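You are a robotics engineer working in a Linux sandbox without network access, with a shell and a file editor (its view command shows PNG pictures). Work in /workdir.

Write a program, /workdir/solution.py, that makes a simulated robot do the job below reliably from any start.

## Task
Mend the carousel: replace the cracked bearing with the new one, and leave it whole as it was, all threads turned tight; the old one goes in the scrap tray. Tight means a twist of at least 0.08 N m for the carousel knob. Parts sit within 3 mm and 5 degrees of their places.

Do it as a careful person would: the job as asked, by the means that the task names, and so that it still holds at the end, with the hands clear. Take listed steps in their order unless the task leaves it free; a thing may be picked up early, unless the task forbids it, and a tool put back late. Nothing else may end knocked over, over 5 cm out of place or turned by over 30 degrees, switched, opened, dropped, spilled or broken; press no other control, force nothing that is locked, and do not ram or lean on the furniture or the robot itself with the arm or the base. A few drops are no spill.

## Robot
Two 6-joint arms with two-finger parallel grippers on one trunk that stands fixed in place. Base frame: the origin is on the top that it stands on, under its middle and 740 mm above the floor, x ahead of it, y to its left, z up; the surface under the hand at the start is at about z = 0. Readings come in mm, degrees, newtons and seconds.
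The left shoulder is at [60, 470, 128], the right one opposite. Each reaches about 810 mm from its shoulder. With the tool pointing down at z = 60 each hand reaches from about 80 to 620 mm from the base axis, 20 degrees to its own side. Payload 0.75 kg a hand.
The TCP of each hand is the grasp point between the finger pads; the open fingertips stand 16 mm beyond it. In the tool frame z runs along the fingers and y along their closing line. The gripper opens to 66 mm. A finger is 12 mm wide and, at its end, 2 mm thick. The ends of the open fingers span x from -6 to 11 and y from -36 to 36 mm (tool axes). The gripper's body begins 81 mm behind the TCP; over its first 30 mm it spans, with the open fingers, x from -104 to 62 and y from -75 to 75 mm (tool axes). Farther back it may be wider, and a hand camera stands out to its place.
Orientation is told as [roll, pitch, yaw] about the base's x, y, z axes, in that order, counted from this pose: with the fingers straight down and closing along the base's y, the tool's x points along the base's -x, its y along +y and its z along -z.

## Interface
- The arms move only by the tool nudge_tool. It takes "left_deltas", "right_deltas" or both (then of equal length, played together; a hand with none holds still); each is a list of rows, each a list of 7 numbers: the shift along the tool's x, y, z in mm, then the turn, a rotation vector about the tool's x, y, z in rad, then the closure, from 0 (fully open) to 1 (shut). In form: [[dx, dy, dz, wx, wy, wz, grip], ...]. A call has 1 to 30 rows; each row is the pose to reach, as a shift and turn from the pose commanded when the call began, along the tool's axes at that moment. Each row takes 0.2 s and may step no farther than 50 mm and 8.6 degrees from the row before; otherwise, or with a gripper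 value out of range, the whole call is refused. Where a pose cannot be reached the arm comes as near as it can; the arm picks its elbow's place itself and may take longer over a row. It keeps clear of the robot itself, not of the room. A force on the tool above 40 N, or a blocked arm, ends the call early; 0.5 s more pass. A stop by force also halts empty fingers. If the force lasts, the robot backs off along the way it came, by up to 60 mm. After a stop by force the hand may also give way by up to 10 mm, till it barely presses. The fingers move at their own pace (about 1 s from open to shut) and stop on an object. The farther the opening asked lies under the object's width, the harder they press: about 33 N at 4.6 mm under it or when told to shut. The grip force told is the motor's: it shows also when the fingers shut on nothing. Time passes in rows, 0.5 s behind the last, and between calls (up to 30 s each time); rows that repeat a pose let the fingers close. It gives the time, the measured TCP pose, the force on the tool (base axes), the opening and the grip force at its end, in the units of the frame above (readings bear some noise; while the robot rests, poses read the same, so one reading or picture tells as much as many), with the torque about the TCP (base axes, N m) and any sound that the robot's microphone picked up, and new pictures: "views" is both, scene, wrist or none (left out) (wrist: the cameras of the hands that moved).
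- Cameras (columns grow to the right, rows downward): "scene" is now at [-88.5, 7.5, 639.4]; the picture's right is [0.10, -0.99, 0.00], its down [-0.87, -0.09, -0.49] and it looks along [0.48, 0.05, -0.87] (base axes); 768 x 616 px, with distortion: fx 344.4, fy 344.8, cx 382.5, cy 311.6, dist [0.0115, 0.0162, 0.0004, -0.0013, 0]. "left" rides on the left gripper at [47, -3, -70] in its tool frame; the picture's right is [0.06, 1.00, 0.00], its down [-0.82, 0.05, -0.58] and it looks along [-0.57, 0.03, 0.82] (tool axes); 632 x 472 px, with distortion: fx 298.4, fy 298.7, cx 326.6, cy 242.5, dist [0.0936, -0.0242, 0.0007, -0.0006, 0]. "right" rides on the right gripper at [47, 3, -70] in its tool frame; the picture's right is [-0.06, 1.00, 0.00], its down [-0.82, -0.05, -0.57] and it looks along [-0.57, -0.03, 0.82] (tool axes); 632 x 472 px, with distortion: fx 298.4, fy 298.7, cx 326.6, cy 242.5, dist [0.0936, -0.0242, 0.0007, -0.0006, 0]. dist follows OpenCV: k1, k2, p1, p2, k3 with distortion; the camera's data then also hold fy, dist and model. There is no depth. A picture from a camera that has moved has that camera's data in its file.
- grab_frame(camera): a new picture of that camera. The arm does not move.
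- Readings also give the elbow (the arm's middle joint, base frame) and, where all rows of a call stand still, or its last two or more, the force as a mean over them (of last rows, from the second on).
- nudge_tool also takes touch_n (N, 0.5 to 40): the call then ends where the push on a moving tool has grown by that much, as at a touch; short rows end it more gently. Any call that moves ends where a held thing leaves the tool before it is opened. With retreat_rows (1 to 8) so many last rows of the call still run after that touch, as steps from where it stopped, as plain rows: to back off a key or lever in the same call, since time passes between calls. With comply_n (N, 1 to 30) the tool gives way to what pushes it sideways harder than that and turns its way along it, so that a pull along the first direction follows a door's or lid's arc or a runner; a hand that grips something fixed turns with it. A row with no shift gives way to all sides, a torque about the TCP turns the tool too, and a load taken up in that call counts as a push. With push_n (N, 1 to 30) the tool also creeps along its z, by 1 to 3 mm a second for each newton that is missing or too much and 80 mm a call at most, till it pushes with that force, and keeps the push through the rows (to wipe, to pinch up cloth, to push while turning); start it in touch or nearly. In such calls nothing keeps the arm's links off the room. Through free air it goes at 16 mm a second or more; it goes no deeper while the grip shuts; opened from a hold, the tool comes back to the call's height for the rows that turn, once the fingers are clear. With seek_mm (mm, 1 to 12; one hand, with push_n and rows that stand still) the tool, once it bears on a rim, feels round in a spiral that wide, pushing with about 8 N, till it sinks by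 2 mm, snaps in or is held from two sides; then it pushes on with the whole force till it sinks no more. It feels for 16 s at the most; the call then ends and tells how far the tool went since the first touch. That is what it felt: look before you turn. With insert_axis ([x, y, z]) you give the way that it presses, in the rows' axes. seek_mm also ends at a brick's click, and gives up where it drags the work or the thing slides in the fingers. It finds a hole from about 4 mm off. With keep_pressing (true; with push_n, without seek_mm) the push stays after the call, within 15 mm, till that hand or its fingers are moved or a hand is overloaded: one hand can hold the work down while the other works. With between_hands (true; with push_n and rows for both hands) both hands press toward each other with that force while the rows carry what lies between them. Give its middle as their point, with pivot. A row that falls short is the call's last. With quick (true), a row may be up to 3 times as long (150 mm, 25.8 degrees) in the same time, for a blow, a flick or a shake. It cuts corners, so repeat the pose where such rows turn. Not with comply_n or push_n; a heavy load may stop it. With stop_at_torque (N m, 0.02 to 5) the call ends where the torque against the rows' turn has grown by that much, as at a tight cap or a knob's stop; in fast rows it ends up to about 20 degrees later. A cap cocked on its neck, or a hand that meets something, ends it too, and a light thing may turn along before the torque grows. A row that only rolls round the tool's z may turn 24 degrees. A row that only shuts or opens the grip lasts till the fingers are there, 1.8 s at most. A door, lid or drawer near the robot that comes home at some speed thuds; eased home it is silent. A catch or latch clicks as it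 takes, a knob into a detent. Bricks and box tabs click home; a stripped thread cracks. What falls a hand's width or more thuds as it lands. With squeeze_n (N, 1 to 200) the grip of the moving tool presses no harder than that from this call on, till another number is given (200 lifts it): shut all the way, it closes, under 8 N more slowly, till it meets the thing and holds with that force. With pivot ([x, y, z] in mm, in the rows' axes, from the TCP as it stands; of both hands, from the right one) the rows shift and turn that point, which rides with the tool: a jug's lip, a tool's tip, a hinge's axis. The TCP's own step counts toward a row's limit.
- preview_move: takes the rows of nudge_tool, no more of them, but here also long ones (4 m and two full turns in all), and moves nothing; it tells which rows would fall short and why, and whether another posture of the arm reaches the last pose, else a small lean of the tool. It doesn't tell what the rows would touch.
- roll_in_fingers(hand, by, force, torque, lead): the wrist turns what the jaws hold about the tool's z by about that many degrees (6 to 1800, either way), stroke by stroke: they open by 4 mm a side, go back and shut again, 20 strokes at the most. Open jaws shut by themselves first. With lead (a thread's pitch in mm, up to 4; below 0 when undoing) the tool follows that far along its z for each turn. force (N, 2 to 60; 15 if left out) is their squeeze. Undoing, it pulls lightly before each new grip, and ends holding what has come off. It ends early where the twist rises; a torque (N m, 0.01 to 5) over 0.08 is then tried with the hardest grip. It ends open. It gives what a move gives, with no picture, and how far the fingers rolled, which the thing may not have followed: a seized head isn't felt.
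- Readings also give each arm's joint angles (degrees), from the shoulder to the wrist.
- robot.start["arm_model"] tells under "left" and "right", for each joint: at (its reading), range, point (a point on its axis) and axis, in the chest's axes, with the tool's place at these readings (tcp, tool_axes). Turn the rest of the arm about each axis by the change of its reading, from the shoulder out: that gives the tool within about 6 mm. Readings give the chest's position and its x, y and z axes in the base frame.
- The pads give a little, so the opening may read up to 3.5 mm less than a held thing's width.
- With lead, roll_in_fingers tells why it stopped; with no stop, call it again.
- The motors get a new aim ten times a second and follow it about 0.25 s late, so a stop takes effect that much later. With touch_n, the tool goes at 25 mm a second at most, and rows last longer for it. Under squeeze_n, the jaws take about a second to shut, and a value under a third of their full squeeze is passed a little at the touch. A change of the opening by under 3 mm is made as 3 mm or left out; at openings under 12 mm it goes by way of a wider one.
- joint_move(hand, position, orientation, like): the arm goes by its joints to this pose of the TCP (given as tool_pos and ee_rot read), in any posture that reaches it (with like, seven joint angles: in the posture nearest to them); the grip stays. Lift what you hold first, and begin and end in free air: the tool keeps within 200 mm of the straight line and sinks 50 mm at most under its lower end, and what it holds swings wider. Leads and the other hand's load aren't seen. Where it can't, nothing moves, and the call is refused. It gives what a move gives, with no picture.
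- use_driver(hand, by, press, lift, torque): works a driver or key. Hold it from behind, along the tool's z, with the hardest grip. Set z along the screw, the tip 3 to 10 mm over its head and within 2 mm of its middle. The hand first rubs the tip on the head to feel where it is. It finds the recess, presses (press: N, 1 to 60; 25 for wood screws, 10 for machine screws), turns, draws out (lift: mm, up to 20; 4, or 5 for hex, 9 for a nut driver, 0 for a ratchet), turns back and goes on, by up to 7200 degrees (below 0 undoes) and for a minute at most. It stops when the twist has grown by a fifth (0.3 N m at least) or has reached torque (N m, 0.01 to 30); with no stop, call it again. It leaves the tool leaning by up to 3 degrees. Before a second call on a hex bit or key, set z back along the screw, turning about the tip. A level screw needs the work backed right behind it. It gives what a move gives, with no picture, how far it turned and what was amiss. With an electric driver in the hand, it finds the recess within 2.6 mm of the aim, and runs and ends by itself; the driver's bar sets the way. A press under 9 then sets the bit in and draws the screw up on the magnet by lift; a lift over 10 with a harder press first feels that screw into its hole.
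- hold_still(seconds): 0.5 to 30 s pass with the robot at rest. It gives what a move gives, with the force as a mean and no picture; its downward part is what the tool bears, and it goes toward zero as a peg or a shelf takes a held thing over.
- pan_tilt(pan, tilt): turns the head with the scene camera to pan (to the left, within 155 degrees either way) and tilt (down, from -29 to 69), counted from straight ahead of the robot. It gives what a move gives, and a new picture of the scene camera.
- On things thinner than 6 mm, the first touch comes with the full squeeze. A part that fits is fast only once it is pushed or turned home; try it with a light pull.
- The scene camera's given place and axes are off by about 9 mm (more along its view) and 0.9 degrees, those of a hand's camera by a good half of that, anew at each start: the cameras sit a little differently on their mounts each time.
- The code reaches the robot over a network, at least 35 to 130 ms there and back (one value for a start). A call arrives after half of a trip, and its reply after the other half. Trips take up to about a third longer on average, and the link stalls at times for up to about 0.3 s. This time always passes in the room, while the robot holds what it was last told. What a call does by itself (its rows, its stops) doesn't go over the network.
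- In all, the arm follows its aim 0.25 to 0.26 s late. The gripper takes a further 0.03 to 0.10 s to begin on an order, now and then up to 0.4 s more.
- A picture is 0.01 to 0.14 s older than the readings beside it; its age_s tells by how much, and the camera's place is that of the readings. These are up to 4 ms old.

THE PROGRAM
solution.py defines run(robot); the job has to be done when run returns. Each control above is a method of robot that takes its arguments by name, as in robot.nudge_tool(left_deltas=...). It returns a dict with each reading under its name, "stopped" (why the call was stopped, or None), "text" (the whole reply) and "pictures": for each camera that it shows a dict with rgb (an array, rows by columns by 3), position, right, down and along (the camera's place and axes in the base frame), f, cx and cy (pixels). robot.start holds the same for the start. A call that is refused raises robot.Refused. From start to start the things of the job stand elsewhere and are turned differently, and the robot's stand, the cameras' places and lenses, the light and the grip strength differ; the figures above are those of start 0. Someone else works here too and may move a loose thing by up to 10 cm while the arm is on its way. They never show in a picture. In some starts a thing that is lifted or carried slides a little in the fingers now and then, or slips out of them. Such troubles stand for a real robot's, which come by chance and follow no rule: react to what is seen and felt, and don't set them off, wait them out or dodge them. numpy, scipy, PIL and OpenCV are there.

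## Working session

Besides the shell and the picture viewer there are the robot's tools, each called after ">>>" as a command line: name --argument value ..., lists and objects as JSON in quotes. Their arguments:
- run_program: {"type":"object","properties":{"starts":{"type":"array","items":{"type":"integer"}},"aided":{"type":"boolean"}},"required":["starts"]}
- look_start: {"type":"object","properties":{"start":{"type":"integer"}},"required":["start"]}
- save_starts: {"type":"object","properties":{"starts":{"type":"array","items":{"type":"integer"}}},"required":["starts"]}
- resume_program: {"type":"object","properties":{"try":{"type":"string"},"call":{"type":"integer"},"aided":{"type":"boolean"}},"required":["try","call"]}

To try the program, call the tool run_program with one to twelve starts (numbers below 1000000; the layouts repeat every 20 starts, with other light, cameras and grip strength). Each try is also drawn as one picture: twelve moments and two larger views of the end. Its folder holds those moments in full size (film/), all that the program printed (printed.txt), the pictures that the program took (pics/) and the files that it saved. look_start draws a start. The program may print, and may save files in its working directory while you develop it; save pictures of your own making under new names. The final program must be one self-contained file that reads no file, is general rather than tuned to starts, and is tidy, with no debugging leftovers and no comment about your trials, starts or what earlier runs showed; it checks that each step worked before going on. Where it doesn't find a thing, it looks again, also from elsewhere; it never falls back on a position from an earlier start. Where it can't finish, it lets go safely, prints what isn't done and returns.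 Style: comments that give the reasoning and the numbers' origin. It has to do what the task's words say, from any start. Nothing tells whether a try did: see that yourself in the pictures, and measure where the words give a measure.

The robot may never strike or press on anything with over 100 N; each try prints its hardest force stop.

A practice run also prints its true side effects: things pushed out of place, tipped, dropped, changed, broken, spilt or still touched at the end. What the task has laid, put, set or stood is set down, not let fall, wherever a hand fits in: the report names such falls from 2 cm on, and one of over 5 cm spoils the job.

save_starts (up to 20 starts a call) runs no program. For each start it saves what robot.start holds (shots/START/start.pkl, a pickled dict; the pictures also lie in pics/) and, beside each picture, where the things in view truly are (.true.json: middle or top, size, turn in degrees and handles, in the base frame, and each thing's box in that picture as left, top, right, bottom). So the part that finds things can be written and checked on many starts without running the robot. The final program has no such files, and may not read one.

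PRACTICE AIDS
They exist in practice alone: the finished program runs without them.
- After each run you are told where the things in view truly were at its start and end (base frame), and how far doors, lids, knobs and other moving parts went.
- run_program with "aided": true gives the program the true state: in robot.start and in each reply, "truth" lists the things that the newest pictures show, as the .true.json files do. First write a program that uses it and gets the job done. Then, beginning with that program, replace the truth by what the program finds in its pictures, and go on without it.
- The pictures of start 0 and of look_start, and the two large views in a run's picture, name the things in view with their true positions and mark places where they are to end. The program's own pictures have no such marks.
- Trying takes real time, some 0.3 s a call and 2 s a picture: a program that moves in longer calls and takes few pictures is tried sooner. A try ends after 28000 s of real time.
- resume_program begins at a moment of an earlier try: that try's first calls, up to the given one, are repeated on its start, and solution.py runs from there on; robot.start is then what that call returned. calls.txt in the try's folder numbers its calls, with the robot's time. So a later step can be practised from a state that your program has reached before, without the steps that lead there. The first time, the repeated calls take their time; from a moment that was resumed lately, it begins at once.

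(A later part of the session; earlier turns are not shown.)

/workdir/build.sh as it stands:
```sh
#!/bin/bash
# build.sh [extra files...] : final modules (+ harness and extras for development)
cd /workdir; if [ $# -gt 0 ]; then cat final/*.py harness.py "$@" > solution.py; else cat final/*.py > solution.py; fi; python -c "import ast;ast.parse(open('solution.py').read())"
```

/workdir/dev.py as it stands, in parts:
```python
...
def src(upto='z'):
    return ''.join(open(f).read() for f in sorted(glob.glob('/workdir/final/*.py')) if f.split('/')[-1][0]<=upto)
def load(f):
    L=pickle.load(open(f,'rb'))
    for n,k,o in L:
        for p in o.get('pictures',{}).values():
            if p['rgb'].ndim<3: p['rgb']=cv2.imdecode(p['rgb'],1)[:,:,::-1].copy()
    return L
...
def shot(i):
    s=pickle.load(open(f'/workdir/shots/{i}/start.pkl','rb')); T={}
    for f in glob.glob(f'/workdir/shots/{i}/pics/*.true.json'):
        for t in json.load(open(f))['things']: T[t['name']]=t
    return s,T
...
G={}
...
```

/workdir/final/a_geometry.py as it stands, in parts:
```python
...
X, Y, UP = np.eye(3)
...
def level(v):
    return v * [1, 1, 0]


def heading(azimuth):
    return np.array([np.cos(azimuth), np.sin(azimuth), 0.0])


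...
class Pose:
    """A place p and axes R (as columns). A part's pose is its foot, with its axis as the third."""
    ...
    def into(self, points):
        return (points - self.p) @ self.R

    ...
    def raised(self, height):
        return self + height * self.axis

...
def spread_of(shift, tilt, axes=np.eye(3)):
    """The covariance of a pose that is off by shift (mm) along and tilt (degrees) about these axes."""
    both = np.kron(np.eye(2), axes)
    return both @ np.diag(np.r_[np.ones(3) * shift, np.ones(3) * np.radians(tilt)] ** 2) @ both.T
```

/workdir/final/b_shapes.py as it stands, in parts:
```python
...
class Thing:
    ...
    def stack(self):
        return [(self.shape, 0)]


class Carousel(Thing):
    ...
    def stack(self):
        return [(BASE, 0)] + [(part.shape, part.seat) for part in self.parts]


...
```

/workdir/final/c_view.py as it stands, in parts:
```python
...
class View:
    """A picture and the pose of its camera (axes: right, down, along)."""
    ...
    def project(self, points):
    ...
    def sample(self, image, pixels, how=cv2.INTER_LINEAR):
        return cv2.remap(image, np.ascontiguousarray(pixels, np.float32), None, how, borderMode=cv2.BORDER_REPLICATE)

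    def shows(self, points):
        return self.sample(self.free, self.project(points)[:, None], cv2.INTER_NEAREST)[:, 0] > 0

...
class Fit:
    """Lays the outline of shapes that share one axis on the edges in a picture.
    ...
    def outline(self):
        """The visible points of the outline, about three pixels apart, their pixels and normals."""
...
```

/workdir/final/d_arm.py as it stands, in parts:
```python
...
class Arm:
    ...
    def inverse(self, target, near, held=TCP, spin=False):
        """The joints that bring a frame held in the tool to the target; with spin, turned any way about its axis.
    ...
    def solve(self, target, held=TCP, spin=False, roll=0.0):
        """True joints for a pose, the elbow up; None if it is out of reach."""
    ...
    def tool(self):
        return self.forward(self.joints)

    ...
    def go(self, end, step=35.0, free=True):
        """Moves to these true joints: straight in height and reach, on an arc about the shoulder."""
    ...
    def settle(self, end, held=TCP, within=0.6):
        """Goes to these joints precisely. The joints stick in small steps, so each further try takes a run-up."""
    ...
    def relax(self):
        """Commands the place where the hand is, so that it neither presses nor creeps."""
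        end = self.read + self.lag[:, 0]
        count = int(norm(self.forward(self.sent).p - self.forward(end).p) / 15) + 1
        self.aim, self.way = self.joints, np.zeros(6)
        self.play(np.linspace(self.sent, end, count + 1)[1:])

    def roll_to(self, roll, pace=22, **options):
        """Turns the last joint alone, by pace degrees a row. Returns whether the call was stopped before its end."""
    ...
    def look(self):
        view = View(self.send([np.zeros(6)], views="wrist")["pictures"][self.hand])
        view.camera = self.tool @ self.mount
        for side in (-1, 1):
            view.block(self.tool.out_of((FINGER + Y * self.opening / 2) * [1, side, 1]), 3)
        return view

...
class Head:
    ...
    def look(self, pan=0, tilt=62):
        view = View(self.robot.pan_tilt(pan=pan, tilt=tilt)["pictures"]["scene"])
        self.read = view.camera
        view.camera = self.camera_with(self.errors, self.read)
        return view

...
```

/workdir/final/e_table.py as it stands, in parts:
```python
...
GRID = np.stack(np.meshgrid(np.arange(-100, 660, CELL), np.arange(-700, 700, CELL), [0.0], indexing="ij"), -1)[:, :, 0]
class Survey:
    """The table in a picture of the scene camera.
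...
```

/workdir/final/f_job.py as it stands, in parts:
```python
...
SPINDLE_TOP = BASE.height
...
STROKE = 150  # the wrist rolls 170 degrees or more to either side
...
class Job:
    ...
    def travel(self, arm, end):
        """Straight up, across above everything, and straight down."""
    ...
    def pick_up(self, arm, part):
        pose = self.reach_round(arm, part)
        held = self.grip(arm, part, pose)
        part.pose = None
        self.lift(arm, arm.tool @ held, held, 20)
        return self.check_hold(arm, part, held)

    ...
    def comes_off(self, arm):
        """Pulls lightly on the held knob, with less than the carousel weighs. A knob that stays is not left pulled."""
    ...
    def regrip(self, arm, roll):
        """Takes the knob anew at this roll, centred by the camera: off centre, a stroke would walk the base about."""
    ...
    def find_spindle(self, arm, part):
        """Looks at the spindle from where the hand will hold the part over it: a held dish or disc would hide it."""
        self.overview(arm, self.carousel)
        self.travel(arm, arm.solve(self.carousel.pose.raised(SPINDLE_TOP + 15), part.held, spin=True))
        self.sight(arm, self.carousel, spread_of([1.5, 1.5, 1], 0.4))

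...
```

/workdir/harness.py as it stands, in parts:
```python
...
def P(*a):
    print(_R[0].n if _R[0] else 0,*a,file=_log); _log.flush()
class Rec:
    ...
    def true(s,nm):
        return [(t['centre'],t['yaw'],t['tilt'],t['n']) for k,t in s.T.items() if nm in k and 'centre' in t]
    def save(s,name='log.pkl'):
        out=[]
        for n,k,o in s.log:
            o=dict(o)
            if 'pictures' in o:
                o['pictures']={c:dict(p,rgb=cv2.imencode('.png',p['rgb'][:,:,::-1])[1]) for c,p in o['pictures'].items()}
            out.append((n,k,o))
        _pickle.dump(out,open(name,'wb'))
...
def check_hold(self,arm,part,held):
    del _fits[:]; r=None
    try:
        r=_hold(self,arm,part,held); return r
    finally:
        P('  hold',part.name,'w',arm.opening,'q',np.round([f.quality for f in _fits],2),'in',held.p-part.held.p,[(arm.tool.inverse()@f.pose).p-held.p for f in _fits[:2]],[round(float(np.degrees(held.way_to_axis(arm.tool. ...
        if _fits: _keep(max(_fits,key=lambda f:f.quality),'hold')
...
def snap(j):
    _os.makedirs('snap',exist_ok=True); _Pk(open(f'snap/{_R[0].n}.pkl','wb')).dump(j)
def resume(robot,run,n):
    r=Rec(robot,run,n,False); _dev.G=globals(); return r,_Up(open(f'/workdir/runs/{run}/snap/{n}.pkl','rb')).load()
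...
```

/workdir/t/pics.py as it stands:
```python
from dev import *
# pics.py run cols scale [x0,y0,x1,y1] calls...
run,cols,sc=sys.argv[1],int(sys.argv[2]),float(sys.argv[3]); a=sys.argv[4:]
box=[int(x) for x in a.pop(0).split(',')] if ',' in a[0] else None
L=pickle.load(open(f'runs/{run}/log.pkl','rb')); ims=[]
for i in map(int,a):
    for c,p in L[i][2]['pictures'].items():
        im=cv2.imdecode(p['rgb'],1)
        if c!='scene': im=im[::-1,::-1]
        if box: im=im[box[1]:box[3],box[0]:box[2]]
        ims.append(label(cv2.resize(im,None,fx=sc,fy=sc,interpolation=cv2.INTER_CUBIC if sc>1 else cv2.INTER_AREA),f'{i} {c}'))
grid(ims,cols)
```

```bash
cd /workdir; grep -v "   go " runs/019_start23/dev.txt | cut -c1-200
```

```text
316   sight r carousel q=0.89 [294.22 101.2    0.04] d [ 1.07 -0.37  0.45] lean [ 0.06 -0.21] sd [0.11 0.2  0.28] [([300.0, 99.0, 79.0], -91.0, 0, 316)]
319   sight r carousel q=0.91 [294.18 100.7   -0.26] d [-0.05 -0.5  -0.31] lean [-0.13 -0.05] sd [0.64 0.99 0.59] [([300.0, 99.0, 79.0], -91.0, 0, 319)]
319 == pick_up new bearing t=530
323   sight r new bearing q=0.94 [269.03 -33.73  -2.19] d [-0.23  1.22 -0.42] lean [-0.07 -0.05] sd [0.3  0.53 1.2 ] [([273.0, -37.0, 8.0], 97.0, 0, 323)]
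326   sight r new bearing q=0.77 [266.99 -35.73  -0.2 ] d [-2.04 -1.99  2.  ] lean [-0.33 -0.46] sd [0.18 0.37 0.19] [([273.0, -37.0, 8.0], 97.0, 0, 326)]
328   sight r new bearing q=0.82 [266.75 -36.33  -0.08] d [-0.24 -0.6   0.12] lean [-0.34 -0.55] sd [0.11 0.2  0.1 ] [([273.0, -37.0, 8.0], 97.0, 0, 328)]
329   settle 1 [0.1  0.19 0.02] [ 0.08 -0.14 -0.  ] q [ 63.  17. 124.   1.  -7.   3.]
331   lift [-0.43 -0.45 -0.6 ] F [-0.3  0.  -3.4]
332   hold new bearing w 34.7 q [0.53 0.79] in [ 1.73  0.   -0.3 ] [array([-1.21, -0.25, -0.29]), array([-2.74, -0.22,  1.9 ])] [-0.3, 0.5] at [267.32 -37.46  19.92] [([274.0, -37.0, 29.0], 96.0, 0, 3
332 == slide_on new bearing t=549
336   hold new bearing w 34.7 q [0.8  0.82] in [-1.01 -0.22  1.61] [array([ 0.11,  0.12, -0.2 ]), array([ 0.13,  0.12, -0.25])] [0.0, 0.0] at [294.04 101.37 173.3 ] [([299.0, 99.0, 182.0], 100.0, 1, 3
338   settle 2 [ 0.28  0.05 -0.79] [0.12 0.08 0.  ] q [66. 23. 78.  3. 33.  2.]
345   lower 147.65077869214664 rel [ -0.42   1.24 147.65] at [293.43 101.82 147.39] aim [293.86 100.58 142.74] F [-0.2 -2.4  5.3]
347   sway True 2
368   lower 31.66223472340432 rel [-0.22  1.39 31.66] at [293.88 102.07  31.4 ] aim [294.12 100.68  25.74] F [-2.8 -2.7  6.5]
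373   sight r carousel q=0.81 [293.43 101.14  -0.26] d [-0.75  0.44  0.  ] lean [-0.17 -0.59] sd [0.05 0.09 0.05] [([300.0, 99.0, 79.0], -91.0, 0, 373)]
377   sight l carousel q=0.88 [293.62 102.4    1.14] d [0.19 1.27 1.4 ] lean [-0.06  0.08] sd [0.15 0.23 0.34] [([300.0, 99.0, 79.0], -91.0, 0, 377)]
379   sight l carousel q=0.88 [293.87 102.43   0.3 ] d [ 0.25  0.03 -0.84] lean [-0.02 -0.01] sd [0.27 0.36 0.63] [([300.0, 99.0, 79.0], -91.0, 0, 379)]
379 == pick_up ring dish t=615
383   sight l ring dish q=0.96 [120.45 172.85  -0.19] d [ 0.09 -2.07 -0.35] lean [-0.13  0.32] sd [0.08 0.18 0.35] [([125.0, 171.0, 15.0], -112.0, 0, 383)]
386   sight l ring dish q=0.82 [119.93 175.07   0.18] d [-0.52  2.22  0.37] lean [-0.09  0.31] sd [0.04 0.06 0.07] [([125.0, 171.0, 15.0], -112.0, 0, 386)]
388   sight l ring dish q=0.82 [120.23 175.13   0.44] d [0.3  0.06 0.26] lean [-0.15  0.33] sd [0.03 0.04 0.05] [([125.0, 171.0, 15.0], -112.0, 0, 388)]
389   settle 1 [ 0.48  0.28 -0.25] [ 0.16 -0.01  0.  ] q [ 78.  -9. 146.   1.  15.  -3.]
391   lift [-0.92 -0.18 -0.41] F [ 1.3  0.8 -3.4]
392   hold ring dish w 25.5 q [0.82 0.82] in [-0.67  0.   -0.58] [array([-0.85,  0.28,  0.14]), array([-0.86,  0.27,  0.14])] [-0.2, -0.2] at [118.52 174.71  20.23] [([124.0, 170.0, 35.0], -112.0, 0, 
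392 == slide_on ring dish t=633
396   hold ring dish w 25.5 q [0.83 0.83] in [-1.53  0.28 -0.44] [array([-0.01,  0.  ,  0.01]), array([-0.01,  0.  ,  0.01])] [-0.0, -0.0] at [294.91 102.29 171.58] [([301.0, 98.0, 186.0], -91.0, 1, 3
397   settle 1 [-0.56 -0.03 -0.28] [-0.1   0.01 -0.  ] q [ 57.  -1. 101.   2.  53.  -3.]
423   lower 47.96190937563303 rel [-0.41 -0.58 47.96] at [293.44 101.85  48.26] aim [293.85 102.43  42.3 ] F [-3.1  7.  11. ]
427   sight l carousel q=0.83 [293.59 101.51   0.56] d [-0.28 -0.92  0.26] lean [-0.03  0.46] sd [0.07 0.09 0.07] [([300.0, 99.0, 79.0], -91.0, 0, 427)]
430   sight l carousel q=0.90 [293.94 100.7    0.76] d [ 0.35 -0.81  0.19] lean [0.08 0.3 ] sd [0.14 0.19 0.21] [([300.0, 99.0, 79.0], -91.0, 0, 430)]
432   sight l carousel q=0.94 [294.1  101.17   0.21] d [ 0.16  0.46 -0.55] lean [0.25 0.19] sd [0.21 0.27 0.36] [([300.0, 99.0, 79.0], -91.0, 0, 432)]
432 == pick_up spacer sleeve t=680
435   sight l spacer sleeve q=0.95 [-10.37 134.55  -0.56] d [-0.57 -0.87 -0.25] lean [0.03 0.09] sd [0.27 0.73 1.38] [([-6.0, 132.0, 17.0], -123.0, 0, 435)]
438   sight l spacer sleeve q=0.85 [ -9.77 135.26  -0.74] d [ 0.6   0.71 -0.18] lean [-0.    0.51] sd [0.12 0.41 0.46] [([-6.0, 132.0, 17.0], -123.0, 0, 438)]
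440   sight l spacer sleeve q=0.84 [ -9.75 135.66  -0.06] d [0.02 0.4  0.68] lean [0.01 0.83] sd [0.09 0.25 0.26] [([-6.0, 132.0, 17.0], -123.0, 0, 440)]
447   settle 7 [-0.42  2.01 -1.28] [ 0.25  0.18 -0.  ] q [101.  -2. 139.   1.  16.  -2.]
449   lift [ 0.38 -1.89 -0.12] F [ 1.1 -0.7 -1.9]
450   hold spacer sleeve w 16.0 q [0.89 0.71] in [ 0.59  0.   -0.3 ] [array([-0.09,  0.09, -0.36]), array([0.01, 0.12, 0.03])] [-0.7, 1.5] at [ -9.53 133.9   20.01] [([-5.0, 131.0, 37.0], -123.0, 1, 4
450 == slide_on spacer sleeve t=711
453   hold spacer sleeve w 16.0 q [0.88 0.88] in [ 0.51  0.09 -0.66] [array([ 0.02,  0.02, -0.14]), array([ 0.03,  0.01, -0.2 ])] [-0.0, -0.1] at [294.2   99.73 172.37] [([300.0, 96.0, 189.0], -78.0, 
454   settle 1 [-0.44 -0.12  0.61] [-0.12  0.16 -0.  ] q [ 57.   0. 100.   2.  54.  -3.]
457   lower 156.8227554837357 rel [  1.32   0.16 156.82] at [296.09 101.83 157.03] aim [294.75 101.66 153.21] F [-2.5  1.4  8.9]
459   sway True 2
476   lower 78.20041879206549 rel [-1.24  0.41 78.2 ] at [293.19 101.83  78.41] aim [294.41 101.41  74.21] F [-2.   5.5  9.5]
480   sight l carousel q=0.75 [293.7  101.39   0.61] d [-0.4   0.22  0.4 ] lean [0.   0.37] sd [0.08 0.1  0.08] [([300.0, 99.0, 79.0], -91.0, 0, 480)]
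483   sight l carousel q=0.88 [293.96 100.96   0.65] d [ 0.27 -0.43  0.04] lean [-0.    0.25] sd [0.13 0.17 0.19] [([300.0, 99.0, 79.0], -91.0, 0, 483)]
486   sight l carousel q=0.79 [293.74 101.12   0.22] d [-0.22  0.16 -0.42] lean [0.11 0.32] sd [0.2  0.26 0.32] [([300.0, 99.0, 79.0], -91.0, 0, 486)]
486 == pick_up earring disc t=754
490   sight l earring disc q=0.81 [294.6  286.68  -1.79] d [ 2.09 -1.45 -1.38] lean [-0.23  0.13] sd [0.2  0.17 0.61] [([300.0, 285.0, 12.0], -76.0, 0, 490)]
493   sight l earring disc q=0.90 [292.62 288.12  -0.38] d [-1.98  1.44  1.41] lean [-0.73  0.47] sd [0.06 0.05 0.09] [([300.0, 285.0, 12.0], -76.0, 0, 493)]
495   sight l earring disc q=0.89 [292.47 288.25   0.08] d [-0.15  0.14  0.46] lean [-0.72  0.54] sd [0.04 0.03 0.06] [([300.0, 285.0, 12.0], -76.0, 0, 495)]
497   settle 2 [-0.68 -0.06 -0.39] [-0.17  0.02 -0.  ] q [ 38.  -9. 148.   1.  13.  -3.]
499   lift [-0.92 -0.59 -0.44] F [ 0.2 -0.2 -4.2]
500   hold earring disc w 25.2 q [0.71 0.7 ] in [-1.93  0.   -0.42] [array([ 1.05,  0.2 , -0.42]), array([ 1.05,  0.2 , -0.42])] [-0.2, -0.2] at [290.05 286.06  19.84] [([297.0, 283.0, 32.0], -76.0, 1
500 == slide_on earring disc t=774
504   hold earring disc w 25.2 q [0.77 0.78] in [-0.88  0.2  -0.84] [array([ 0.05,  0.01, -0.15]), array([ 0.05,  0.01, -0.15])] [0.0, 0.0] at [293.39 102.21 172.54] [([300.0, 98.0, 184.0], -96.0, 1, 
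505   settle 1 [-0.19 -0.53  0.03] [-0.24 -0.03  0.  ] q [ 57.  -0. 101.   2.  52.  -3.]
521   lower 111.28429059041241 rel [  0.08  -0.37 111.28] at [294.03 101.37 111.51] aim [293.94 101.72 108.22] F [-2.8  5.9 10.8]
525   sight l carousel q=0.69 [293.51 101.46   0.35] d [-0.23  0.34  0.13] lean [0.07 0.31] sd [0.21 0.22 0.1 ] [([300.0, 99.0, 79.0], -91.0, 0, 525)]
528   sight l carousel q=0.81 [294.12 100.81   0.33] d [ 0.61 -0.65 -0.02] lean [0.06 0.09] sd [0.13 0.15 0.18] [([300.0, 99.0, 79.0], -91.0, 0, 528)]
531   sight l carousel q=0.72 [293.43 101.93   0.1 ] d [-0.69  1.12 -0.23] lean [ 0.33 -0.05] sd [0.25 0.31 0.18] [([300.0, 99.0, 79.0], -91.0, 0, 531)]
531 == pick_up walnut collar t=810
535   sight l walnut collar q=0.88 [324.52 418.53  -0.11] d [ 1.72 -0.33  0.05] lean [-0.07 -0.05] sd [0.67 0.25 1.36] [([331.0, 417.0, 6.0], -45.0, 0, 535)]
538   sight l walnut collar q=0.78 [322.93 419.01  -0.37] d [-1.59  0.48 -0.27] lean [-0.3   0.02] sd [0.45 0.12 0.46] [([331.0, 417.0, 6.0], -45.0, 0, 538)]
540   sight l walnut collar q=0.80 [323.14 418.89  -0.4 ] d [ 0.21 -0.12 -0.03] lean [-0.59  0.16] sd [0.33 0.1  0.27] [([331.0, 417.0, 6.0], -45.0, 0, 540)]
541   settle 1 [ 0.44 -0.47  0.92] [-0.04 -0.2   0.  ] q [ 11. -12. 154.   1.  11.  -3.]
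543   lift [0.84 0.55 0.72] F [ 0.6 -0.7 -3.7]
544   hold walnut collar w 27.0 q [0.72 0.73] in [-0.79 -0.   -0.95] [array([-0.58,  0.15,  0.43]), array([-0.63,  0.14,  0.59])] [1.5, 1.6] at [324.46 421.01  20.72] [([333.0, 419.0, 27.0], -45.0, 1,
544 == slide_on walnut collar t=829
548   hold walnut collar w 27.0 q [0.74 0.74] in [-1.36  0.15 -0.52] [array([-0.03, -0.  ,  0.11]), array([-0.05,  0.01,  0.16])] [0.1, 0.1] at [295.45 100.46 172.25] [([301.0, 97.0, 178.0], -92.0, 1,
551   settle 3 [ 0.16  0.27 -0.58] [-0.05 -0.05  0.  ] q [ 57.  -1. 104.   2.  49.  -3.]
566   lower 133.952429605349 rel [  0.59  -1.32 133.95] at [294.81 100.5  134.05] aim [294.17 101.83 126.1 ] F [-2.7  3.6 10.7]
570   sight l carousel q=0.79 [293.95 101.23   0.31] d [ 0.52 -0.7   0.21] lean [-0.17  0.43] sd [0.2  0.21 0.1 ] [([300.0, 99.0, 79.0], -91.0, 0, 570)]
```

```bash
cd /workdir && ls runs/019_start23/snap && cat > exp/e14.py <<'E'
def run(robot):
    r,j=resume(robot,'019_start23',570)
    try:
        arm=j.arms[0]; part=j.knob
        j.find_spindle(arm,part); held=j.pick_up(arm,part)
        j.travel(arm, arm.solve(j.carousel.pose.raised(SPINDLE_TOP + 15), held, spin=True))
        arm.roll_to(-STROKE)
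        held = j.check_hold(arm, part, held); snap(j); _pickle.dump((held.p,held.R),open('held.pkl','wb')); C=j.carousel.pose
        def rep(s): P(s,C.into((arm.tool@held).p),'F',arm.force,'T',r.last['left_ft_torque'],'q6',np.degrees([arm.read[5]-arm.sent[5]]),'w',arm.opening,r.true('knob'),r.true('base'))
        arm.settle(arm.inverse(C.raised(SPINDLE_TOP + 4), arm.aim, held, spin=True), held, within=0.5); rep('settled')
        for h in (160,158,156,154,152,150):
            arm.go(arm.inverse(C.raised(h),arm.aim,held,spin=True),step=8,free=False); rep(h)
        arm.look(); rep('look'); snap(j)
        for a in range(-100,151,50):
            arm.roll_to(a); rep(a)
        arm.look(); rep('look'); arm.relax(); P(j.comes_off(arm)); rep('pull'); snap(j)
    except Exception:
        P(_tb.format_exc()[-600:])
    finally:
        r.save()
E
./build.sh exp/e14.py
```

```text
313.pkl
373.pkl
427.pkl
480.pkl
525.pkl
570.pkl
```

>>> resume_program --try "019_start23" --call 570 --aided true

```text
start 23: the program ran to its end; ended at 925 s after 47 calls; force stops 0; side effects: ec knob is still touched; picture: runs/020_start23/film.png
truly, at the start (base frame, mm): new bearing middle [273.0, -37.0, 8.0], turned 97.0 degrees; ring dish middle [300.0, 100.0, 63.0], turned -90.0 degrees; earring disc middle [300.0, 100.0, 124.0], turned -90.0 degrees; walnut collar middle [300.0, 100.0, 142.0], turned -90.0 degrees; carousel knob middle [300.0, 100.0, 162.0], turned -90.0 degrees; scrap top [446.0, -117.0, 4.0], turned -103.0 degrees; marble carousel base middle [300.0, 100.0, 79.0], turned -90.0 degrees; scrap tray middle [446.0, -117.0, 15.0], turned -103.0 degrees; leaflet middle [558.0, 201.0, 133.0], turned -83.0 degrees
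truly, at the end (base frame, mm): ring dish middle [300.0, 98.0, 63.0], turned -91.0 degrees; earring disc middle [299.0, 99.0, 124.0], turned -103.0 degrees; walnut collar middle [300.0, 99.0, 142.0], turned -98.0 degrees; carousel knob middle [300.0, 99.0, 167.0], turned -159.0 degrees; cracked bearing middle [456.0, -109.0, 12.0], turned -123.0 degrees; scrap top [447.0, -116.0, 4.0], turned -103.0 degrees; marble carousel base middle [300.0, 99.0, 79.0], turned -91.0 degrees; leaflet middle [558.0, 201.0, 133.0], turned -83.0 degrees; scrap tray middle [447.0, -116.0, 15.0], turned -103.0 degrees; ball of yarn middle [640.0, -460.0, 39.0], turned -78.0 degrees
```

```bash
cd /workdir; grep -v "   go \|  roll" runs/020_start23/dev.txt | cut -c1-250
```

```text
573   sight l carousel q=0.84 [293.85 100.84   0.2 ] d [-0.1  -0.39 -0.11] lean [0.16 0.06] sd [0.12 0.14 0.17] [([300.0, 99.0, 79.0], -91.0, 0, 573)]
576   sight l carousel q=0.75 [293.9  101.66   0.73] d [0.05 0.82 0.53] lean [0.01 0.16] sd [0.16 0.15 0.12] [([300.0, 99.0, 79.0], -91.0, 0, 576)]
576 == pick_up carousel knob t=869
580   sight l carousel knob q=0.94 [140.72  37.68  -0.17] d [-0.34 -1.27 -0.36] lean [-0.  0.] sd [0.32 0.72 1.36] [([146.0, 36.0, 13.0], -30.0, 0, 580)]
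583   sight l carousel knob q=0.89 [140.7   39.09   0.05] d [-0.02  1.41  0.21] lean [-0.01  0.01] sd [0.18 0.24 0.53] [([146.0, 36.0, 13.0], -30.0, 0, 583)]
585   sight l carousel knob q=0.82 [140.61  39.17   0.41] d [-0.09  0.09  0.36] lean [0.02 0.07] sd [0.2  0.24 0.33] [([146.0, 36.0, 13.0], -30.0, 0, 585)]
586   settle 1 [ 0.2   0.37 -0.43] [-0.   -0.11  0.  ] q [79. 25. 96.  2. 57. -3.]
588   lift [-0.29  1.54 -4.94] F [ 0.5  0.1 -3.6]
589   hold carousel knob w 26.0 q [0.84 0.98] in [-0.02 -0.    0.17] [array([ 0.25,  0.16, -0.51]), array([ 0.3 ,  0.13, -0.73])] [-0.3, -0.6] at [141.01  40.66  15.77] [([147.0, 37.0, 28.0], -31.0, 1, 589)]
594   hold carousel knob w 26.0 q [0.88 0.89] in [ 0.28  0.13 -0.56] [array([-0.03,  0.02,  0.04]), array([-0.24,  0.  ,  0.14])] [-0.0, -0.6] at [293.51 101.87 173.46] [([299.0, 99.0, 186.0], 141.0, 1, 594)]
600   settle 6 [ 0.02  0.19 -0.96] [ 0.22  0.25 -0.  ] q [ 57.  15.  79.   2.  83. 147.]
600 settled [ -0.03  -0.2  162.96] F [ 1.5 -1.4  0.4] T [0.03, 0.06, 0.0] q6 [0.1] w 26.0 [([300.0, 99.0, 176.0], 142.0, 1, 600)] [([300.0, 99.0, 79.0], -91.0, 0, 600)]
601 160 [  0.26  -0.53 162.05] F [ 1.  -2.3  0.5] T [-0.01, 0.05, 0.01] q6 [0.05] w 26.0 [([300.0, 99.0, 175.0], 142.0, 1, 601)] [([300.0, 99.0, 79.0], -91.0, 0, 601)]
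602 158 [  0.06  -0.03 159.35] F [ 1.5 -1.9  0.8] T [0.04, 0.02, -0.02] q6 [0.12] w 26.0 [([300.0, 99.0, 173.0], 142.0, 1, 602)] [([300.0, 99.0, 79.0], -91.0, 0, 602)]
603 156 [  0.2   -0.03 158.15] F [ 1.5 -1.5  0.9] T [0.02, 0.04, 0.02] q6 [0.15] w 26.0 [([300.0, 99.0, 171.0], 142.0, 1, 603)] [([300.0, 99.0, 79.0], -91.0, 0, 603)]
604 154 [  0.05   0.08 155.85] F [-0.1 -2.6 -0.2] T [0.04, 0.04, 0.02] q6 [0.09] w 26.0 [([300.0, 100.0, 169.0], 142.0, 2, 604)] [([300.0, 99.0, 79.0], -91.0, 0, 604)]
605 152 [ -0.15  -0.45 155.33] F [ 0.7 -2.4  3.5] T [0.08, 0.06, 0.0] q6 [0.11] w 26.0 [([300.0, 99.0, 168.0], 142.0, 0, 605)] [([300.0, 99.0, 79.0], -91.0, 0, 605)]
606 150 [ -0.16  -0.49 155.22] F [-0.1 -2.   7.5] T [0.08, 0.15, -0.02] q6 [0.07] w 26.0 [([300.0, 99.0, 168.0], 142.0, 0, 606)] [([300.0, 99.0, 79.0], -91.0, 0, 606)]
607 look [ -0.16  -0.49 155.22] F [-0.8 -1.3  6. ] T [0.1, 0.16, 0.02] q6 [0.07] w 26.0 [([300.0, 99.0, 168.0], 142.0, 0, 607)] [([300.0, 99.0, 79.0], -91.0, 0, 607)]
608 -100 [ -0.21  -0.31 155.01] F [-0.1 -2.2  2.1] T [0.16, 0.13, 0.06] q6 [0.54] w 26.0 [([300.0, 99.0, 168.0], 92.0, 0, 608)] [([300.0, 99.0, 79.0], -91.0, 0, 608)]
609 -50 [ -0.03  -0.28 154.9 ] F [ 0.9 -1.8  3.9] T [0.05, 0.08, 0.05] q6 [0.96] w 26.0 [([300.0, 99.0, 168.0], 42.0, 0, 609)] [([300.0, 99.0, 79.0], -91.0, 0, 609)]
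610 0 [  0.19  -0.07 154.39] F [ 0.4 -2.7  1.6] T [-0.06, 0.15, 0.06] q6 [0.71] w 26.0 [([300.0, 99.0, 168.0], -8.0, 0, 610)] [([300.0, 99.0, 79.0], -91.0, 0, 610)]
611 50 [  0.18  -0.17 154.19] F [ 0.1 -3.2  0.7] T [0.02, 0.16, 0.07] q6 [0.49] w 26.0 [([300.0, 99.0, 167.0], -58.0, 0, 611)] [([300.0, 99.0, 79.0], -91.0, 0, 611)]
612 100 [  0.15  -0.32 153.99] F [-0.1 -1.9  1.7] T [0.12, 0.13, 0.06] q6 [0.89] w 26.0 [([300.0, 99.0, 167.0], -108.0, 0, 612)] [([300.0, 99.0, 79.0], -91.0, 0, 612)]
613 150 [  0.08  -0.39 153.91] F [ 0.1 -0.8  0.8] T [-0.13, 0.11, 0.05] q6 [0.96] w 26.0 [([300.0, 99.0, 167.0], -158.0, 0, 613)] [([300.0, 99.0, 79.0], -91.0, 0, 613)]
614 look [  0.1   -0.41 153.91] F [-1.2 -0.1  0.1] T [-0.16, -0.03, 0.04] q6 [0.57] w 26.0 [([300.0, 99.0, 167.0], -158.0, 0, 614)] [([300.0, 99.0, 79.0], -91.0, 0, 614)]
617   comes_off False -0.0
617 False
617 pull [  0.08  -0.41 154.01] F [ 2.2 -2.6 -1.6] T [0.05, 0.02, 0.07] q6 [0.07] w 26.0 [([300.0, 99.0, 167.0], -159.0, 0, 617)] [([300.0, 99.0, 79.0], -91.0, 0, 617)]
```

```bash
cd /workdir && cat > exp/e15.py <<'E'
def run(robot):
    r,j=resume(robot,'020_start23',617)
    try:
        arm=j.arms[0]; part=j.knob; j.carousel.parts.append(part); part.seat=154.3
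        def rep(s): P(s,'z',round(arm.tool.p[2],1),'F',arm.force,'T',r.last['left_ft_torque'],'q6',np.degrees([arm.read[5],arm.read[5]-arm.sent[5]]),'w',arm.opening,r.true('knob'),r.true('base'))
        for k in range(9):
            held=j.regrip(arm,-STROKE); snap(j); rep('grip')
            stop=arm.roll_to(STROKE,stop_at_torque=0.1); rep(stop); part.seat=max(part.seat-0.83,149)
            if stop:
                P(r.last['text'][-300:]); arm.look(); rep('look'); break
        snap(j)
        for k in range(8):
            a=np.degrees(arm.aim[5])*arm.roll_sense
            if a>170: break
            arm.roll_to(a+1.5); arm.look(); rep('more')
    except Exception:
        P(_tb.format_exc()[-600:])
    finally:
        r.save()
E
./build.sh exp/e15.py
```

```text
(no output)
```

>>> resume_program --try "020_start23" --call 617 --aided true

```text
start 23: the program ran to its end; ended at 1043 s after 74 calls; force stops 0; side effects: ec knob is still touched; picture: runs/021_start23/film.png
truly, at the start (base frame, mm): new bearing middle [273.0, -37.0, 8.0], turned 97.0 degrees; ring dish middle [300.0, 100.0, 63.0], turned -90.0 degrees; earring disc middle [300.0, 100.0, 124.0], turned -90.0 degrees; walnut collar middle [300.0, 100.0, 142.0], turned -90.0 degrees; carousel knob middle [300.0, 100.0, 162.0], turned -90.0 degrees; scrap top [446.0, -117.0, 4.0], turned -103.0 degrees; marble carousel base middle [300.0, 100.0, 79.0], turned -90.0 degrees; scrap tray middle [446.0, -117.0, 15.0], turned -103.0 degrees; leaflet middle [558.0, 201.0, 133.0], turned -83.0 degrees
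truly, at the end (base frame, mm): ring dish middle [299.0, 98.0, 63.0], turned -92.0 degrees; earring disc middle [299.0, 99.0, 124.0], turned -104.0 degrees; walnut collar middle [299.0, 99.0, 142.0], turned -98.0 degrees; carousel knob middle [299.0, 99.0, 162.0], turned 140.0 degrees; cracked bearing middle [456.0, -109.0, 12.0], turned -123.0 degrees; scrap top [447.0, -116.0, 4.0], turned -103.0 degrees; marble carousel base middle [299.0, 99.0, 79.0], turned -91.0 degrees; leaflet middle [558.0, 201.0, 133.0], turned -83.0 degrees; scrap tray middle [447.0, -116.0, 15.0], turned -103.0 degrees; ball of yarn middle [640.0, -460.0, 39.0], turned -78.0 degrees
```

```bash
cd /workdir; grep -v "   go \|  roll" runs/021_start23/dev.txt | cut -c1-250
```

```text
620   sight l carousel q=0.78 [294.01 101.56   0.87] d [ 0.11 -0.1   0.14] lean [-0.12  0.  ] sd [0.12 0.15 0.1 ] [([300.0, 99.0, 79.0], -91.0, 0, 620)]
623   settle 3 [ 0.09  0.2  -1.66] [0.05 0.18 0.  ] q [ 57.  15.  79.   1.  83. 147.]
625 grip z 174.9 F [1.2 0.5 0. ] T [0.05, -0.01, -0.01] q6 [146.86   0.32] w 25.7 [([300.0, 99.0, 167.0], -159.0, 0, 625)] [([300.0, 99.0, 79.0], -91.0, 0, 625)]
626 False z 174.3 F [ 1.  -0.4 -3.5] T [0.04, -0.02, 0.05] q6 [-152.48    0.97] w 25.7 [([300.0, 99.0, 166.0], -98.0, 0, 626)] [([300.0, 99.0, 79.0], -91.0, 0, 626)]
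629   sight l carousel q=0.79 [293.94 101.61   1.1 ] d [-0.08  0.06  0.24] lean [-0.13  0.01] sd [0.12 0.16 0.11] [([300.0, 99.0, 79.0], -91.0, 0, 629)]
631   settle 2 [ 0.32  0.37 -0.95] [0.05 0.06 0.  ] q [ 57.  15.  79.   1.  83. 147.]
633 grip z 175.7 F [0.6 0.3 0.7] T [0.08, -0.08, 0.07] q6 [146.67   0.18] w 26.0 [([300.0, 99.0, 166.0], -98.0, 0, 633)] [([300.0, 99.0, 79.0], -91.0, 0, 633)]
634 False z 175.2 F [ 1.1 -1.4 -3.1] T [0.16, -0.08, 0.05] q6 [-152.64    0.81] w 26.0 [([300.0, 99.0, 166.0], -37.0, 0, 634)] [([300.0, 99.0, 79.0], -91.0, 0, 634)]
637   sight l carousel q=0.80 [293.89 101.57   0.87] d [-0.05 -0.05 -0.23] lean [-0.15 -0.01] sd [0.12 0.16 0.11] [([300.0, 99.0, 79.0], -91.0, 0, 637)]
640   settle 3 [-0.76 -0.03  0.68] [0.07 0.04 0.  ] q [ 57.  16.  80.   1.  83. 147.]
642 grip z 172.9 F [ 0.3 -0.2 -1. ] T [0.09, -0.1, 0.03] q6 [146.95   0.41] w 26.0 [([300.0, 99.0, 166.0], -37.0, 0, 642)] [([300.0, 99.0, 79.0], -91.0, 0, 642)]
643 False z 171.9 F [ 1.5 -0.9  0.9] T [0.02, 0.01, 0.03] q6 [-152.69    0.76] w 26.0 [([300.0, 99.0, 165.0], 23.0, 0, 643)] [([300.0, 99.0, 79.0], -91.0, 0, 643)]
646   sight l carousel q=0.80 [293.96 101.47   0.95] d [ 0.07 -0.1   0.08] lean [-0.09  0.07] sd [0.12 0.15 0.1 ] [([300.0, 99.0, 79.0], -91.0, 0, 646)]
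650   settle 4 [-0.   -0.05 -0.08] [-0.11 -0.   -0.  ] q [ 57.  16.  80.   2.  83. 147.]
652 grip z 171.6 F [ 0.8 -1.1 -2.6] T [-0.1, -0.09, -0.01] q6 [146.94   0.38] w 25.7 [([300.0, 99.0, 165.0], 23.0, 0, 652)] [([300.0, 99.0, 79.0], -91.0, 0, 652)]
653 False z 170.7 F [ 0.6 -0.2  0.1] T [0.04, -0.07, 0.04] q6 [-152.66    0.79] w 25.7 [([299.0, 99.0, 164.0], 83.0, 0, 653)] [([299.0, 99.0, 79.0], -91.0, 0, 653)]
656   sight l carousel q=0.81 [293.71 101.35   0.98] d [-0.25 -0.12  0.03] lean [-0.08  0.02] sd [0.12 0.16 0.1 ] [([299.0, 99.0, 79.0], -91.0, 0, 656)]
657   settle 1 [-0.19  0.56 -0.47] [0.03 0.01 0.  ] q [ 57.  16.  80.   2.  83. 147.]
659 grip z 174.0 F [ 1.1 -0.3  0.3] T [0.05, -0.03, 0.0] q6 [146.72   0.37] w 26.0 [([299.0, 99.0, 164.0], 83.0, 0, 659)] [([299.0, 99.0, 79.0], -91.0, 0, 659)]
660 False z 173.4 F [ 0.3  0.2 -0.6] T [0.15, -0.07, 0.05] q6 [-152.66    0.79] w 26.0 [([299.0, 99.0, 163.0], 144.0, 0, 660)] [([299.0, 99.0, 79.0], -91.0, 0, 660)]
663   sight l carousel q=0.79 [293.41 101.58   0.98] d [-0.31  0.23  0.  ] lean [-0.06 -0.04] sd [0.12 0.16 0.1 ] [([299.0, 99.0, 79.0], -91.0, 0, 663)]
664   settle 1 [ 0.12  0.17 -0.81] [-0.01 -0.16 -0.  ] q [ 57.  16.  80.   2.  83. 147.]
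666 grip z 169.9 F [ 0.1  0.1 -0.3] T [0.06, 0.01, 0.02] q6 [146.66   0.12] w 25.7 [([299.0, 99.0, 163.0], 143.0, 0, 666)] [([299.0, 99.0, 79.0], -91.0, 0, 666)]
667 False z 169.2 F [ 0.8 -1.   0.8] T [0.13, -0.09, 0.06] q6 [-152.83    0.62] w 25.7 [([299.0, 99.0, 162.0], -156.0, 0, 667)] [([299.0, 99.0, 79.0], -91.0, 0, 667)]
670   sight l carousel q=0.82 [293.25 101.36   1.16] d [-0.16 -0.21  0.18] lean [-0.02  0.06] sd [0.12 0.16 0.09] [([299.0, 99.0, 79.0], -91.0, 0, 670)]
671   settle 1 [ 0.4   0.18 -0.27] [-0.21 -0.03 -0.  ] q [ 57.  16.  80.   2.  83. 147.]
673 grip z 173.1 F [1.5 0.3 0.8] T [0.04, -0.05, -0.07] q6 [146.81   0.38] w 25.7 [([299.0, 99.0, 162.0], -156.0, 0, 673)] [([299.0, 99.0, 79.0], -91.0, 0, 673)]
674    [stop] stopped in row 4 (left hand): the torque grew by the amount asked; the commanded pose is now the measured one
674 True z 172.9 F [ 0.   0.9 -0.1] T [-0.15, -0.1, -0.18] q6 [87.83  0.  ] w 26.0 [([299.0, 99.0, 162.0], 147.0, 0, 674)] [([299.0, 99.0, 79.0], -91.0, 0, 674)]
674 
left joints allow a turn about the tool's z of: [260.0, -80.0]
chest position: [0.0, -0.1, 128.2]
chest axes: [[1.0, 0.0, 0.0], [0.0, 1.0, 0.0], [0.0, 0.0, 1.0]]
head pan, tilt: [0.1, 62.0]
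stopped in row 4 (left hand): the torque grew by the amount asked; the commanded pose is now the measured one
675 look z 172.9 F [-1.4  2.3  0.3] T [-0.21, -0.12, -0.15] q6 [87.82 -0.01] w 26.0 [([299.0, 99.0, 162.0], 147.0, 0, 675)] [([299.0, 99.0, 79.0], -91.0, 0, 675)]
677 more z 172.9 F [-0.7 -1.1  1.3] T [-0.09, -0.01, 0.18] q6 [87.58  1.25] w 26.0 [([299.0, 99.0, 162.0], 146.0, 0, 677)] [([299.0, 99.0, 79.0], -91.0, 0, 677)]
679 more z 172.9 F [-0.4 -0.5  0. ] T [-0.07, 0.01, 0.18] q6 [86.16  1.32] w 26.0 [([299.0, 99.0, 162.0], 145.0, 0, 679)] [([299.0, 99.0, 79.0], -91.0, 0, 679)]
681 more z 172.9 F [-1.2  1.4  0.1] T [-0.1, -0.01, 0.18] q6 [84.88  1.55] w 26.0 [([299.0, 99.0, 162.0], 144.0, 0, 681)] [([299.0, 99.0, 79.0], -91.0, 0, 681)]
683 more z 172.9 F [0.1 0.1 3.4] T [0.12, 0.03, 0.19] q6 [82.7   0.86] w 26.0 [([299.0, 99.0, 162.0], 142.0, 0, 683)] [([299.0, 99.0, 79.0], -91.0, 0, 683)]
685 more z 172.9 F [-1.5  0.6 -0.6] T [-0.14, -0.01, 0.2] q6 [81.58  1.25] w 26.0 [([299.0, 99.0, 162.0], 141.0, 0, 685)] [([299.0, 99.0, 79.0], -91.0, 0, 685)]
687 more z 172.9 F [-0.8  0.1  3.1] T [0.16, 0.04, 0.23] q6 [80.16  1.32] w 26.0 [([299.0, 99.0, 162.0], 140.0, 0, 687)] [([299.0, 99.0, 79.0], -91.0, 0, 687)]
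689 more z 172.8 F [-2.4  1.3  1.1] T [-0.02, 0.02, 0.27] q6 [78.72  1.38] w 26.0 [([299.0, 99.0, 162.0], 140.0, 0, 689)] [([299.0, 99.0, 79.0], -91.0, 0, 689)]
691 more z 172.8 F [-1.6  2.1  0.5] T [-0.14, -0.02, 0.27] q6 [77.1   1.27] w 26.0 [([299.0, 99.0, 162.0], 140.0, 0, 691)] [([299.0, 99.0, 79.0], -91.0, 0, 691)]
```

```bash
cd /workdir && cat > t/a.py <<'E'
from dev import *
import os
exec(src('e'))
ims=[]
for run in sorted(os.listdir('runs')):
    if not os.path.exists(f'runs/{run}/log.pkl') or int(run[:3])<11: continue
    L=pickle.load(open(f'runs/{run}/log.pkl','rb'))
    print(run,[i for i,l in enumerate(L) if l[0]=='pan_tilt'],len(L))
E
./py t/a.py; ./py t/pics.py 012_start10 1 2 150,150,620,500 255
```

```text
011_start10 [7, 32] 237
012_start10 [7, 32, 255] 256
013_start10 [7, 32] 248
014_start10 [7, 32, 233, 245] 266
015_start10 [7, 32] 256
015_start20 [7, 32] 230
015_start23 [7, 32] 334
015_start25 [7, 33] 256
016_start10 [7, 32] 316
016_start20 [7, 32] 357
016_start23 [7, 32] 350
016_start25 [7, 33] 148
017_start23 [7, 32] 383
018_start23 [7, 32] 457
019_start23 [7, 32, 571] 572
020_start23 [7, 32] 618
021_start23 [7, 32] 692
```

View /workdir/v/a.png

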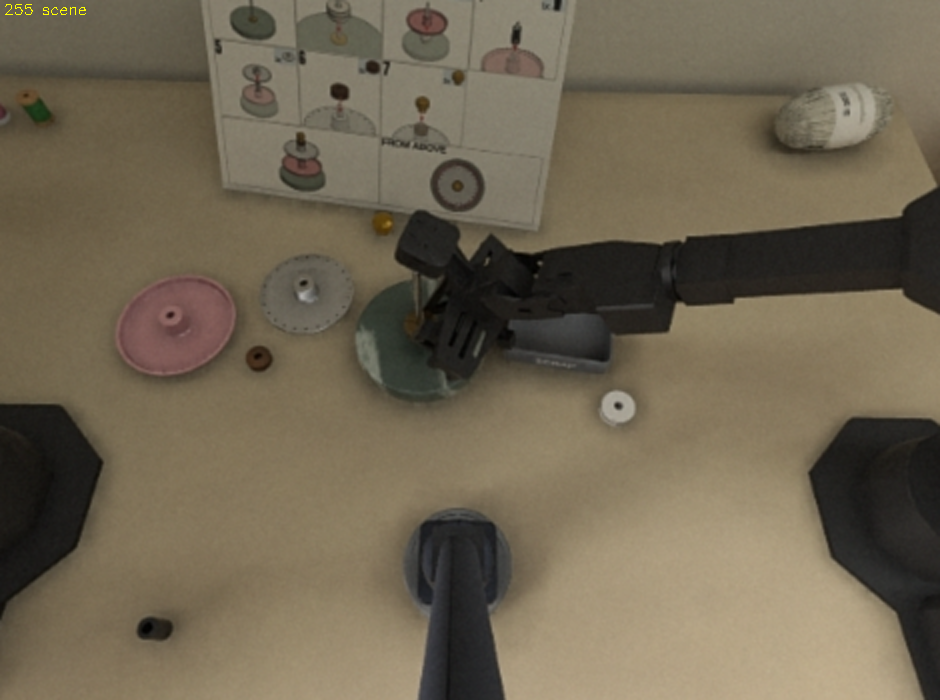

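```bash
cd /workdir && cat > t/col.py <<'E'
from dev import *
exec(src('e'))
H={'cracked bearing':(8,12),'new bearing':(8,12),'ring dish':(-10,40),'spacer sleeve':(5,5),'earring disc':(-8,35),'walnut collar':(6,9),'carousel knob':(10,7),'scrap tray':(-10,20),'marble carousel base':(-54,50)}
R={}
for run in sys.argv[1:]:
    for i,(n,k,o) in enumerate(pickle.load(open(f'runs/{run}/log.pkl','rb'))):
        for cam,p in o.get('pictures',{}).items():
            if p['position'][2]<230: continue
            T=[t for t in o.get('truth',[]) if t['name'] in H and 'centre' in t and (t['centre'][2]<20 or 'base' in t['name'])]
            if not T: continue
            p=dict(p,rgb=cv2.imdecode(p['rgb'],1)[:,:,::-1].copy()); v=View(p)
            light=np.log(v.light+0.004); G=GRID.reshape(-1,3); G=G[(abs(G[:,0]-230)<170)&(abs(G[:,1])<330)]; ok=v.shows(G)
            if ok.sum()<300: continue
            r,g,b=np.moveaxis(light-np.median(v.sample(light,v.project(G[ok])[:,None])[:,0],0),-1,0); tints=np.dstack([r-g,b-g,g])
            for t in T:
                h,rad=H[t['name']]; box=t.get('box') or t.get('boxes')
                if cam!='scene' and not box: continue
                if isinstance(box,dict): box=box.get(cam)
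                if not box: continue
                x0,y0,x1,y1=box; cx,cy,w,hh=(x0+x1)/2,(y0+y1)/2,(x1-x0)*.3,(y1-y0)*.3
                if x0<5 or y0<5 or x1>tints.shape[1]-5 or y1>tints.shape[0]-5: continue
                R.setdefault((t['name'],cam=='scene'),[]).append(np.median(tints[int(cy-hh):int(cy+hh)+1,int(cx-w):int(cx+w)+1].reshape(-1,3),0))
for k in sorted(R): a=np.array(R[k]); print(k,len(a),np.median(a,0),np.percentile(a,[20,80],axis=0).ravel())
E
./py - <<'E' 2>/dev/null || true
E
cat > t/a.py <<'E'
from dev import *
L=pickle.load(open(f'runs/012_start10/log.pkl','rb')); print(L[255][2]['truth'][:2])
E
./py t/a.py; ./py t/col.py 012_start10 014_start10 016_start10 016_start20 019_start23 015_start25
```

```text
[{'name': 'new bearing', 'centre': [167.0, -172.0, 8.0], 'size': [36.0, 36.0, 16.0], 'yaw': 136.0, 'tilt': 0, 'foot_top_z': [0.0, 16.0], 'n': 255}, {'name': 'ring dish', 'centre': [262.0, 328.0, 15.0], 'size': [130.0, 130.0, 30.0], 'yaw': -57.0, 'tilt': 0, 'foot_top_z': [0.0, 30.0], 'n': 255}]
```

```bash
cd /workdir && python - <<'E'
s=open('t/col.py').read()
a=s.index("                h,rad=H"); b=s.index("for k in sorted")
s=s[:a]+'''                h,rad=H[t['name']]; c=np.array(t['centre'])+h*UP; pts=c+rad*np.array([heading(a) for a in np.arange(0,6.28,0.4)])
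                if not v.shows(pts).all(): continue
                R.setdefault((t['name'],cam=='scene'),[]).append(np.median(v.sample(tints,v.project(pts)[:,None])[:,0],0))
'''+s[b:]
s=s.replace("v=View(p)\n","v=View(p)\n            if cam!='scene': continue\n")
open('t/col.py','w').write(s)
E
cat > t/col2.py <<'E'
# tints inside fitted outlines, scene pictures with parked parts
from dev import *
exec(src('f'))
class Rb: start=shot(0)[0]
j=Job(Rb); ims=[]
for run,i in [('012_start10',255),('014_start10',233),('014_start10',245),('019_start23',571)]:
    o=load(f'runs/{run}/log.pkl')[i][2]; v=View(o['pictures']['scene']); s=Survey(v)
    for t in o['truth']:
        th=next((x for x in j.things if x.name==t['name']),None)
        if th is None or t['centre'][2]>20 or th is j.tray: continue
        f=Fit(v,th.stack(),Pose(level(np.array(t['centre']))),spread_of([8,8,4],1)); P_,uv,n=f.outline()
        m=np.zeros(v.rgb.shape[:2],np.uint8); cv2.fillConvexPoly(m,cv2.convexHull(np.round(uv).astype(np.int32)),1); m=cv2.erode(m,np.ones((3,3)))
        a=s.tints[m>0]; print(run,th.name,f'{f.quality:.2f}',np.median(a,0),np.percentile(a,[20,80],axis=0).ravel())
E
./py t/col2.py
```

```text
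012_start10 new bearing 0.88 [-0.19  0.31  1.01] [-0.2   0.29  0.76 -0.17  0.32  1.05]
012_start10 ring dish 0.70 [ 0.47  0.39 -0.31] [ 0.45  0.37 -0.44  0.49  0.41 -0.22]
012_start10 spacer sleeve 0.69 [-0.07  0.14 -2.08] [-0.18  0.03 -2.5  -0.02  0.33 -1.68]
012_start10 earring disc 0.71 [-0.15  0.2  -0.1 ] [-0.16  0.18 -0.22 -0.13  0.23  0.01]
012_start10 walnut collar 0.95 [ 0.39 -0.23 -1.72] [ 0.31 -0.28 -1.94  0.46 -0.17 -1.52]
012_start10 carousel knob 0.48 [ 0.28 -1.13 -0.87] [ 0.01 -1.64 -0.93  0.38 -0.15 -0.57]
014_start10 new bearing 0.86 [-0.16  0.38  1.07] [-0.17  0.35  0.75 -0.15  0.39  1.12]
014_start10 ring dish 0.32 [-0.11  0.37 -2.48] [-0.16  0.32 -2.62  0.33  0.42 -1.39]
014_start10 spacer sleeve 0.69 [-0.03  0.19 -2.22] [-0.14  0.08 -2.53  0.02  0.38 -1.74]
014_start10 earring disc 0.20 [-0.13  0.36 -2.57] [-0.16  0.28 -2.92 -0.09  0.41 -2.17]
014_start10 walnut collar 0.33 [ 0.23 -0.02 -2.41] [ 0.06 -0.06 -2.54  0.44  0.17 -2.12]
014_start10 carousel knob 0.52 [ 0.25 -0.65 -0.99] [-0.08 -1.49 -1.05  0.41  0.16 -0.49]
014_start10 new bearing 0.86 [-0.19  0.28  1.33] [-0.2   0.26  1.05 -0.17  0.3   1.38]
014_start10 ring dish 0.24 [-0.14  0.29 -2.05] [-0.2   0.23 -2.16  0.3   0.33 -1.03]
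014_start10 spacer sleeve 0.63 [-0.08  0.12 -1.78] [-0.17 -0.   -2.08 -0.02  0.29 -1.32]
014_start10 earring disc 0.23 [-0.16  0.29 -2.12] [-0.2   0.19 -2.49 -0.12  0.34 -1.7 ]
014_start10 walnut collar 0.40 [ 0.14 -0.09 -1.95] [ 0.02 -0.14 -2.1   0.35  0.09 -1.65]
014_start10 carousel knob 0.68 [ 0.23 -0.79 -0.56] [-0.07 -1.6  -0.64  0.39  0.04 -0.05]
019_start23 carousel knob 0.95 [ 0.43 -1.44 -1.22] [ 0.34 -1.75 -1.68  0.5  -1.09 -0.69]
019_start23 cracked bearing 0.95 [ 0.31 -0.57 -1.45] [ 0.22 -0.67 -2.46  0.36 -0.29 -1.31]
```

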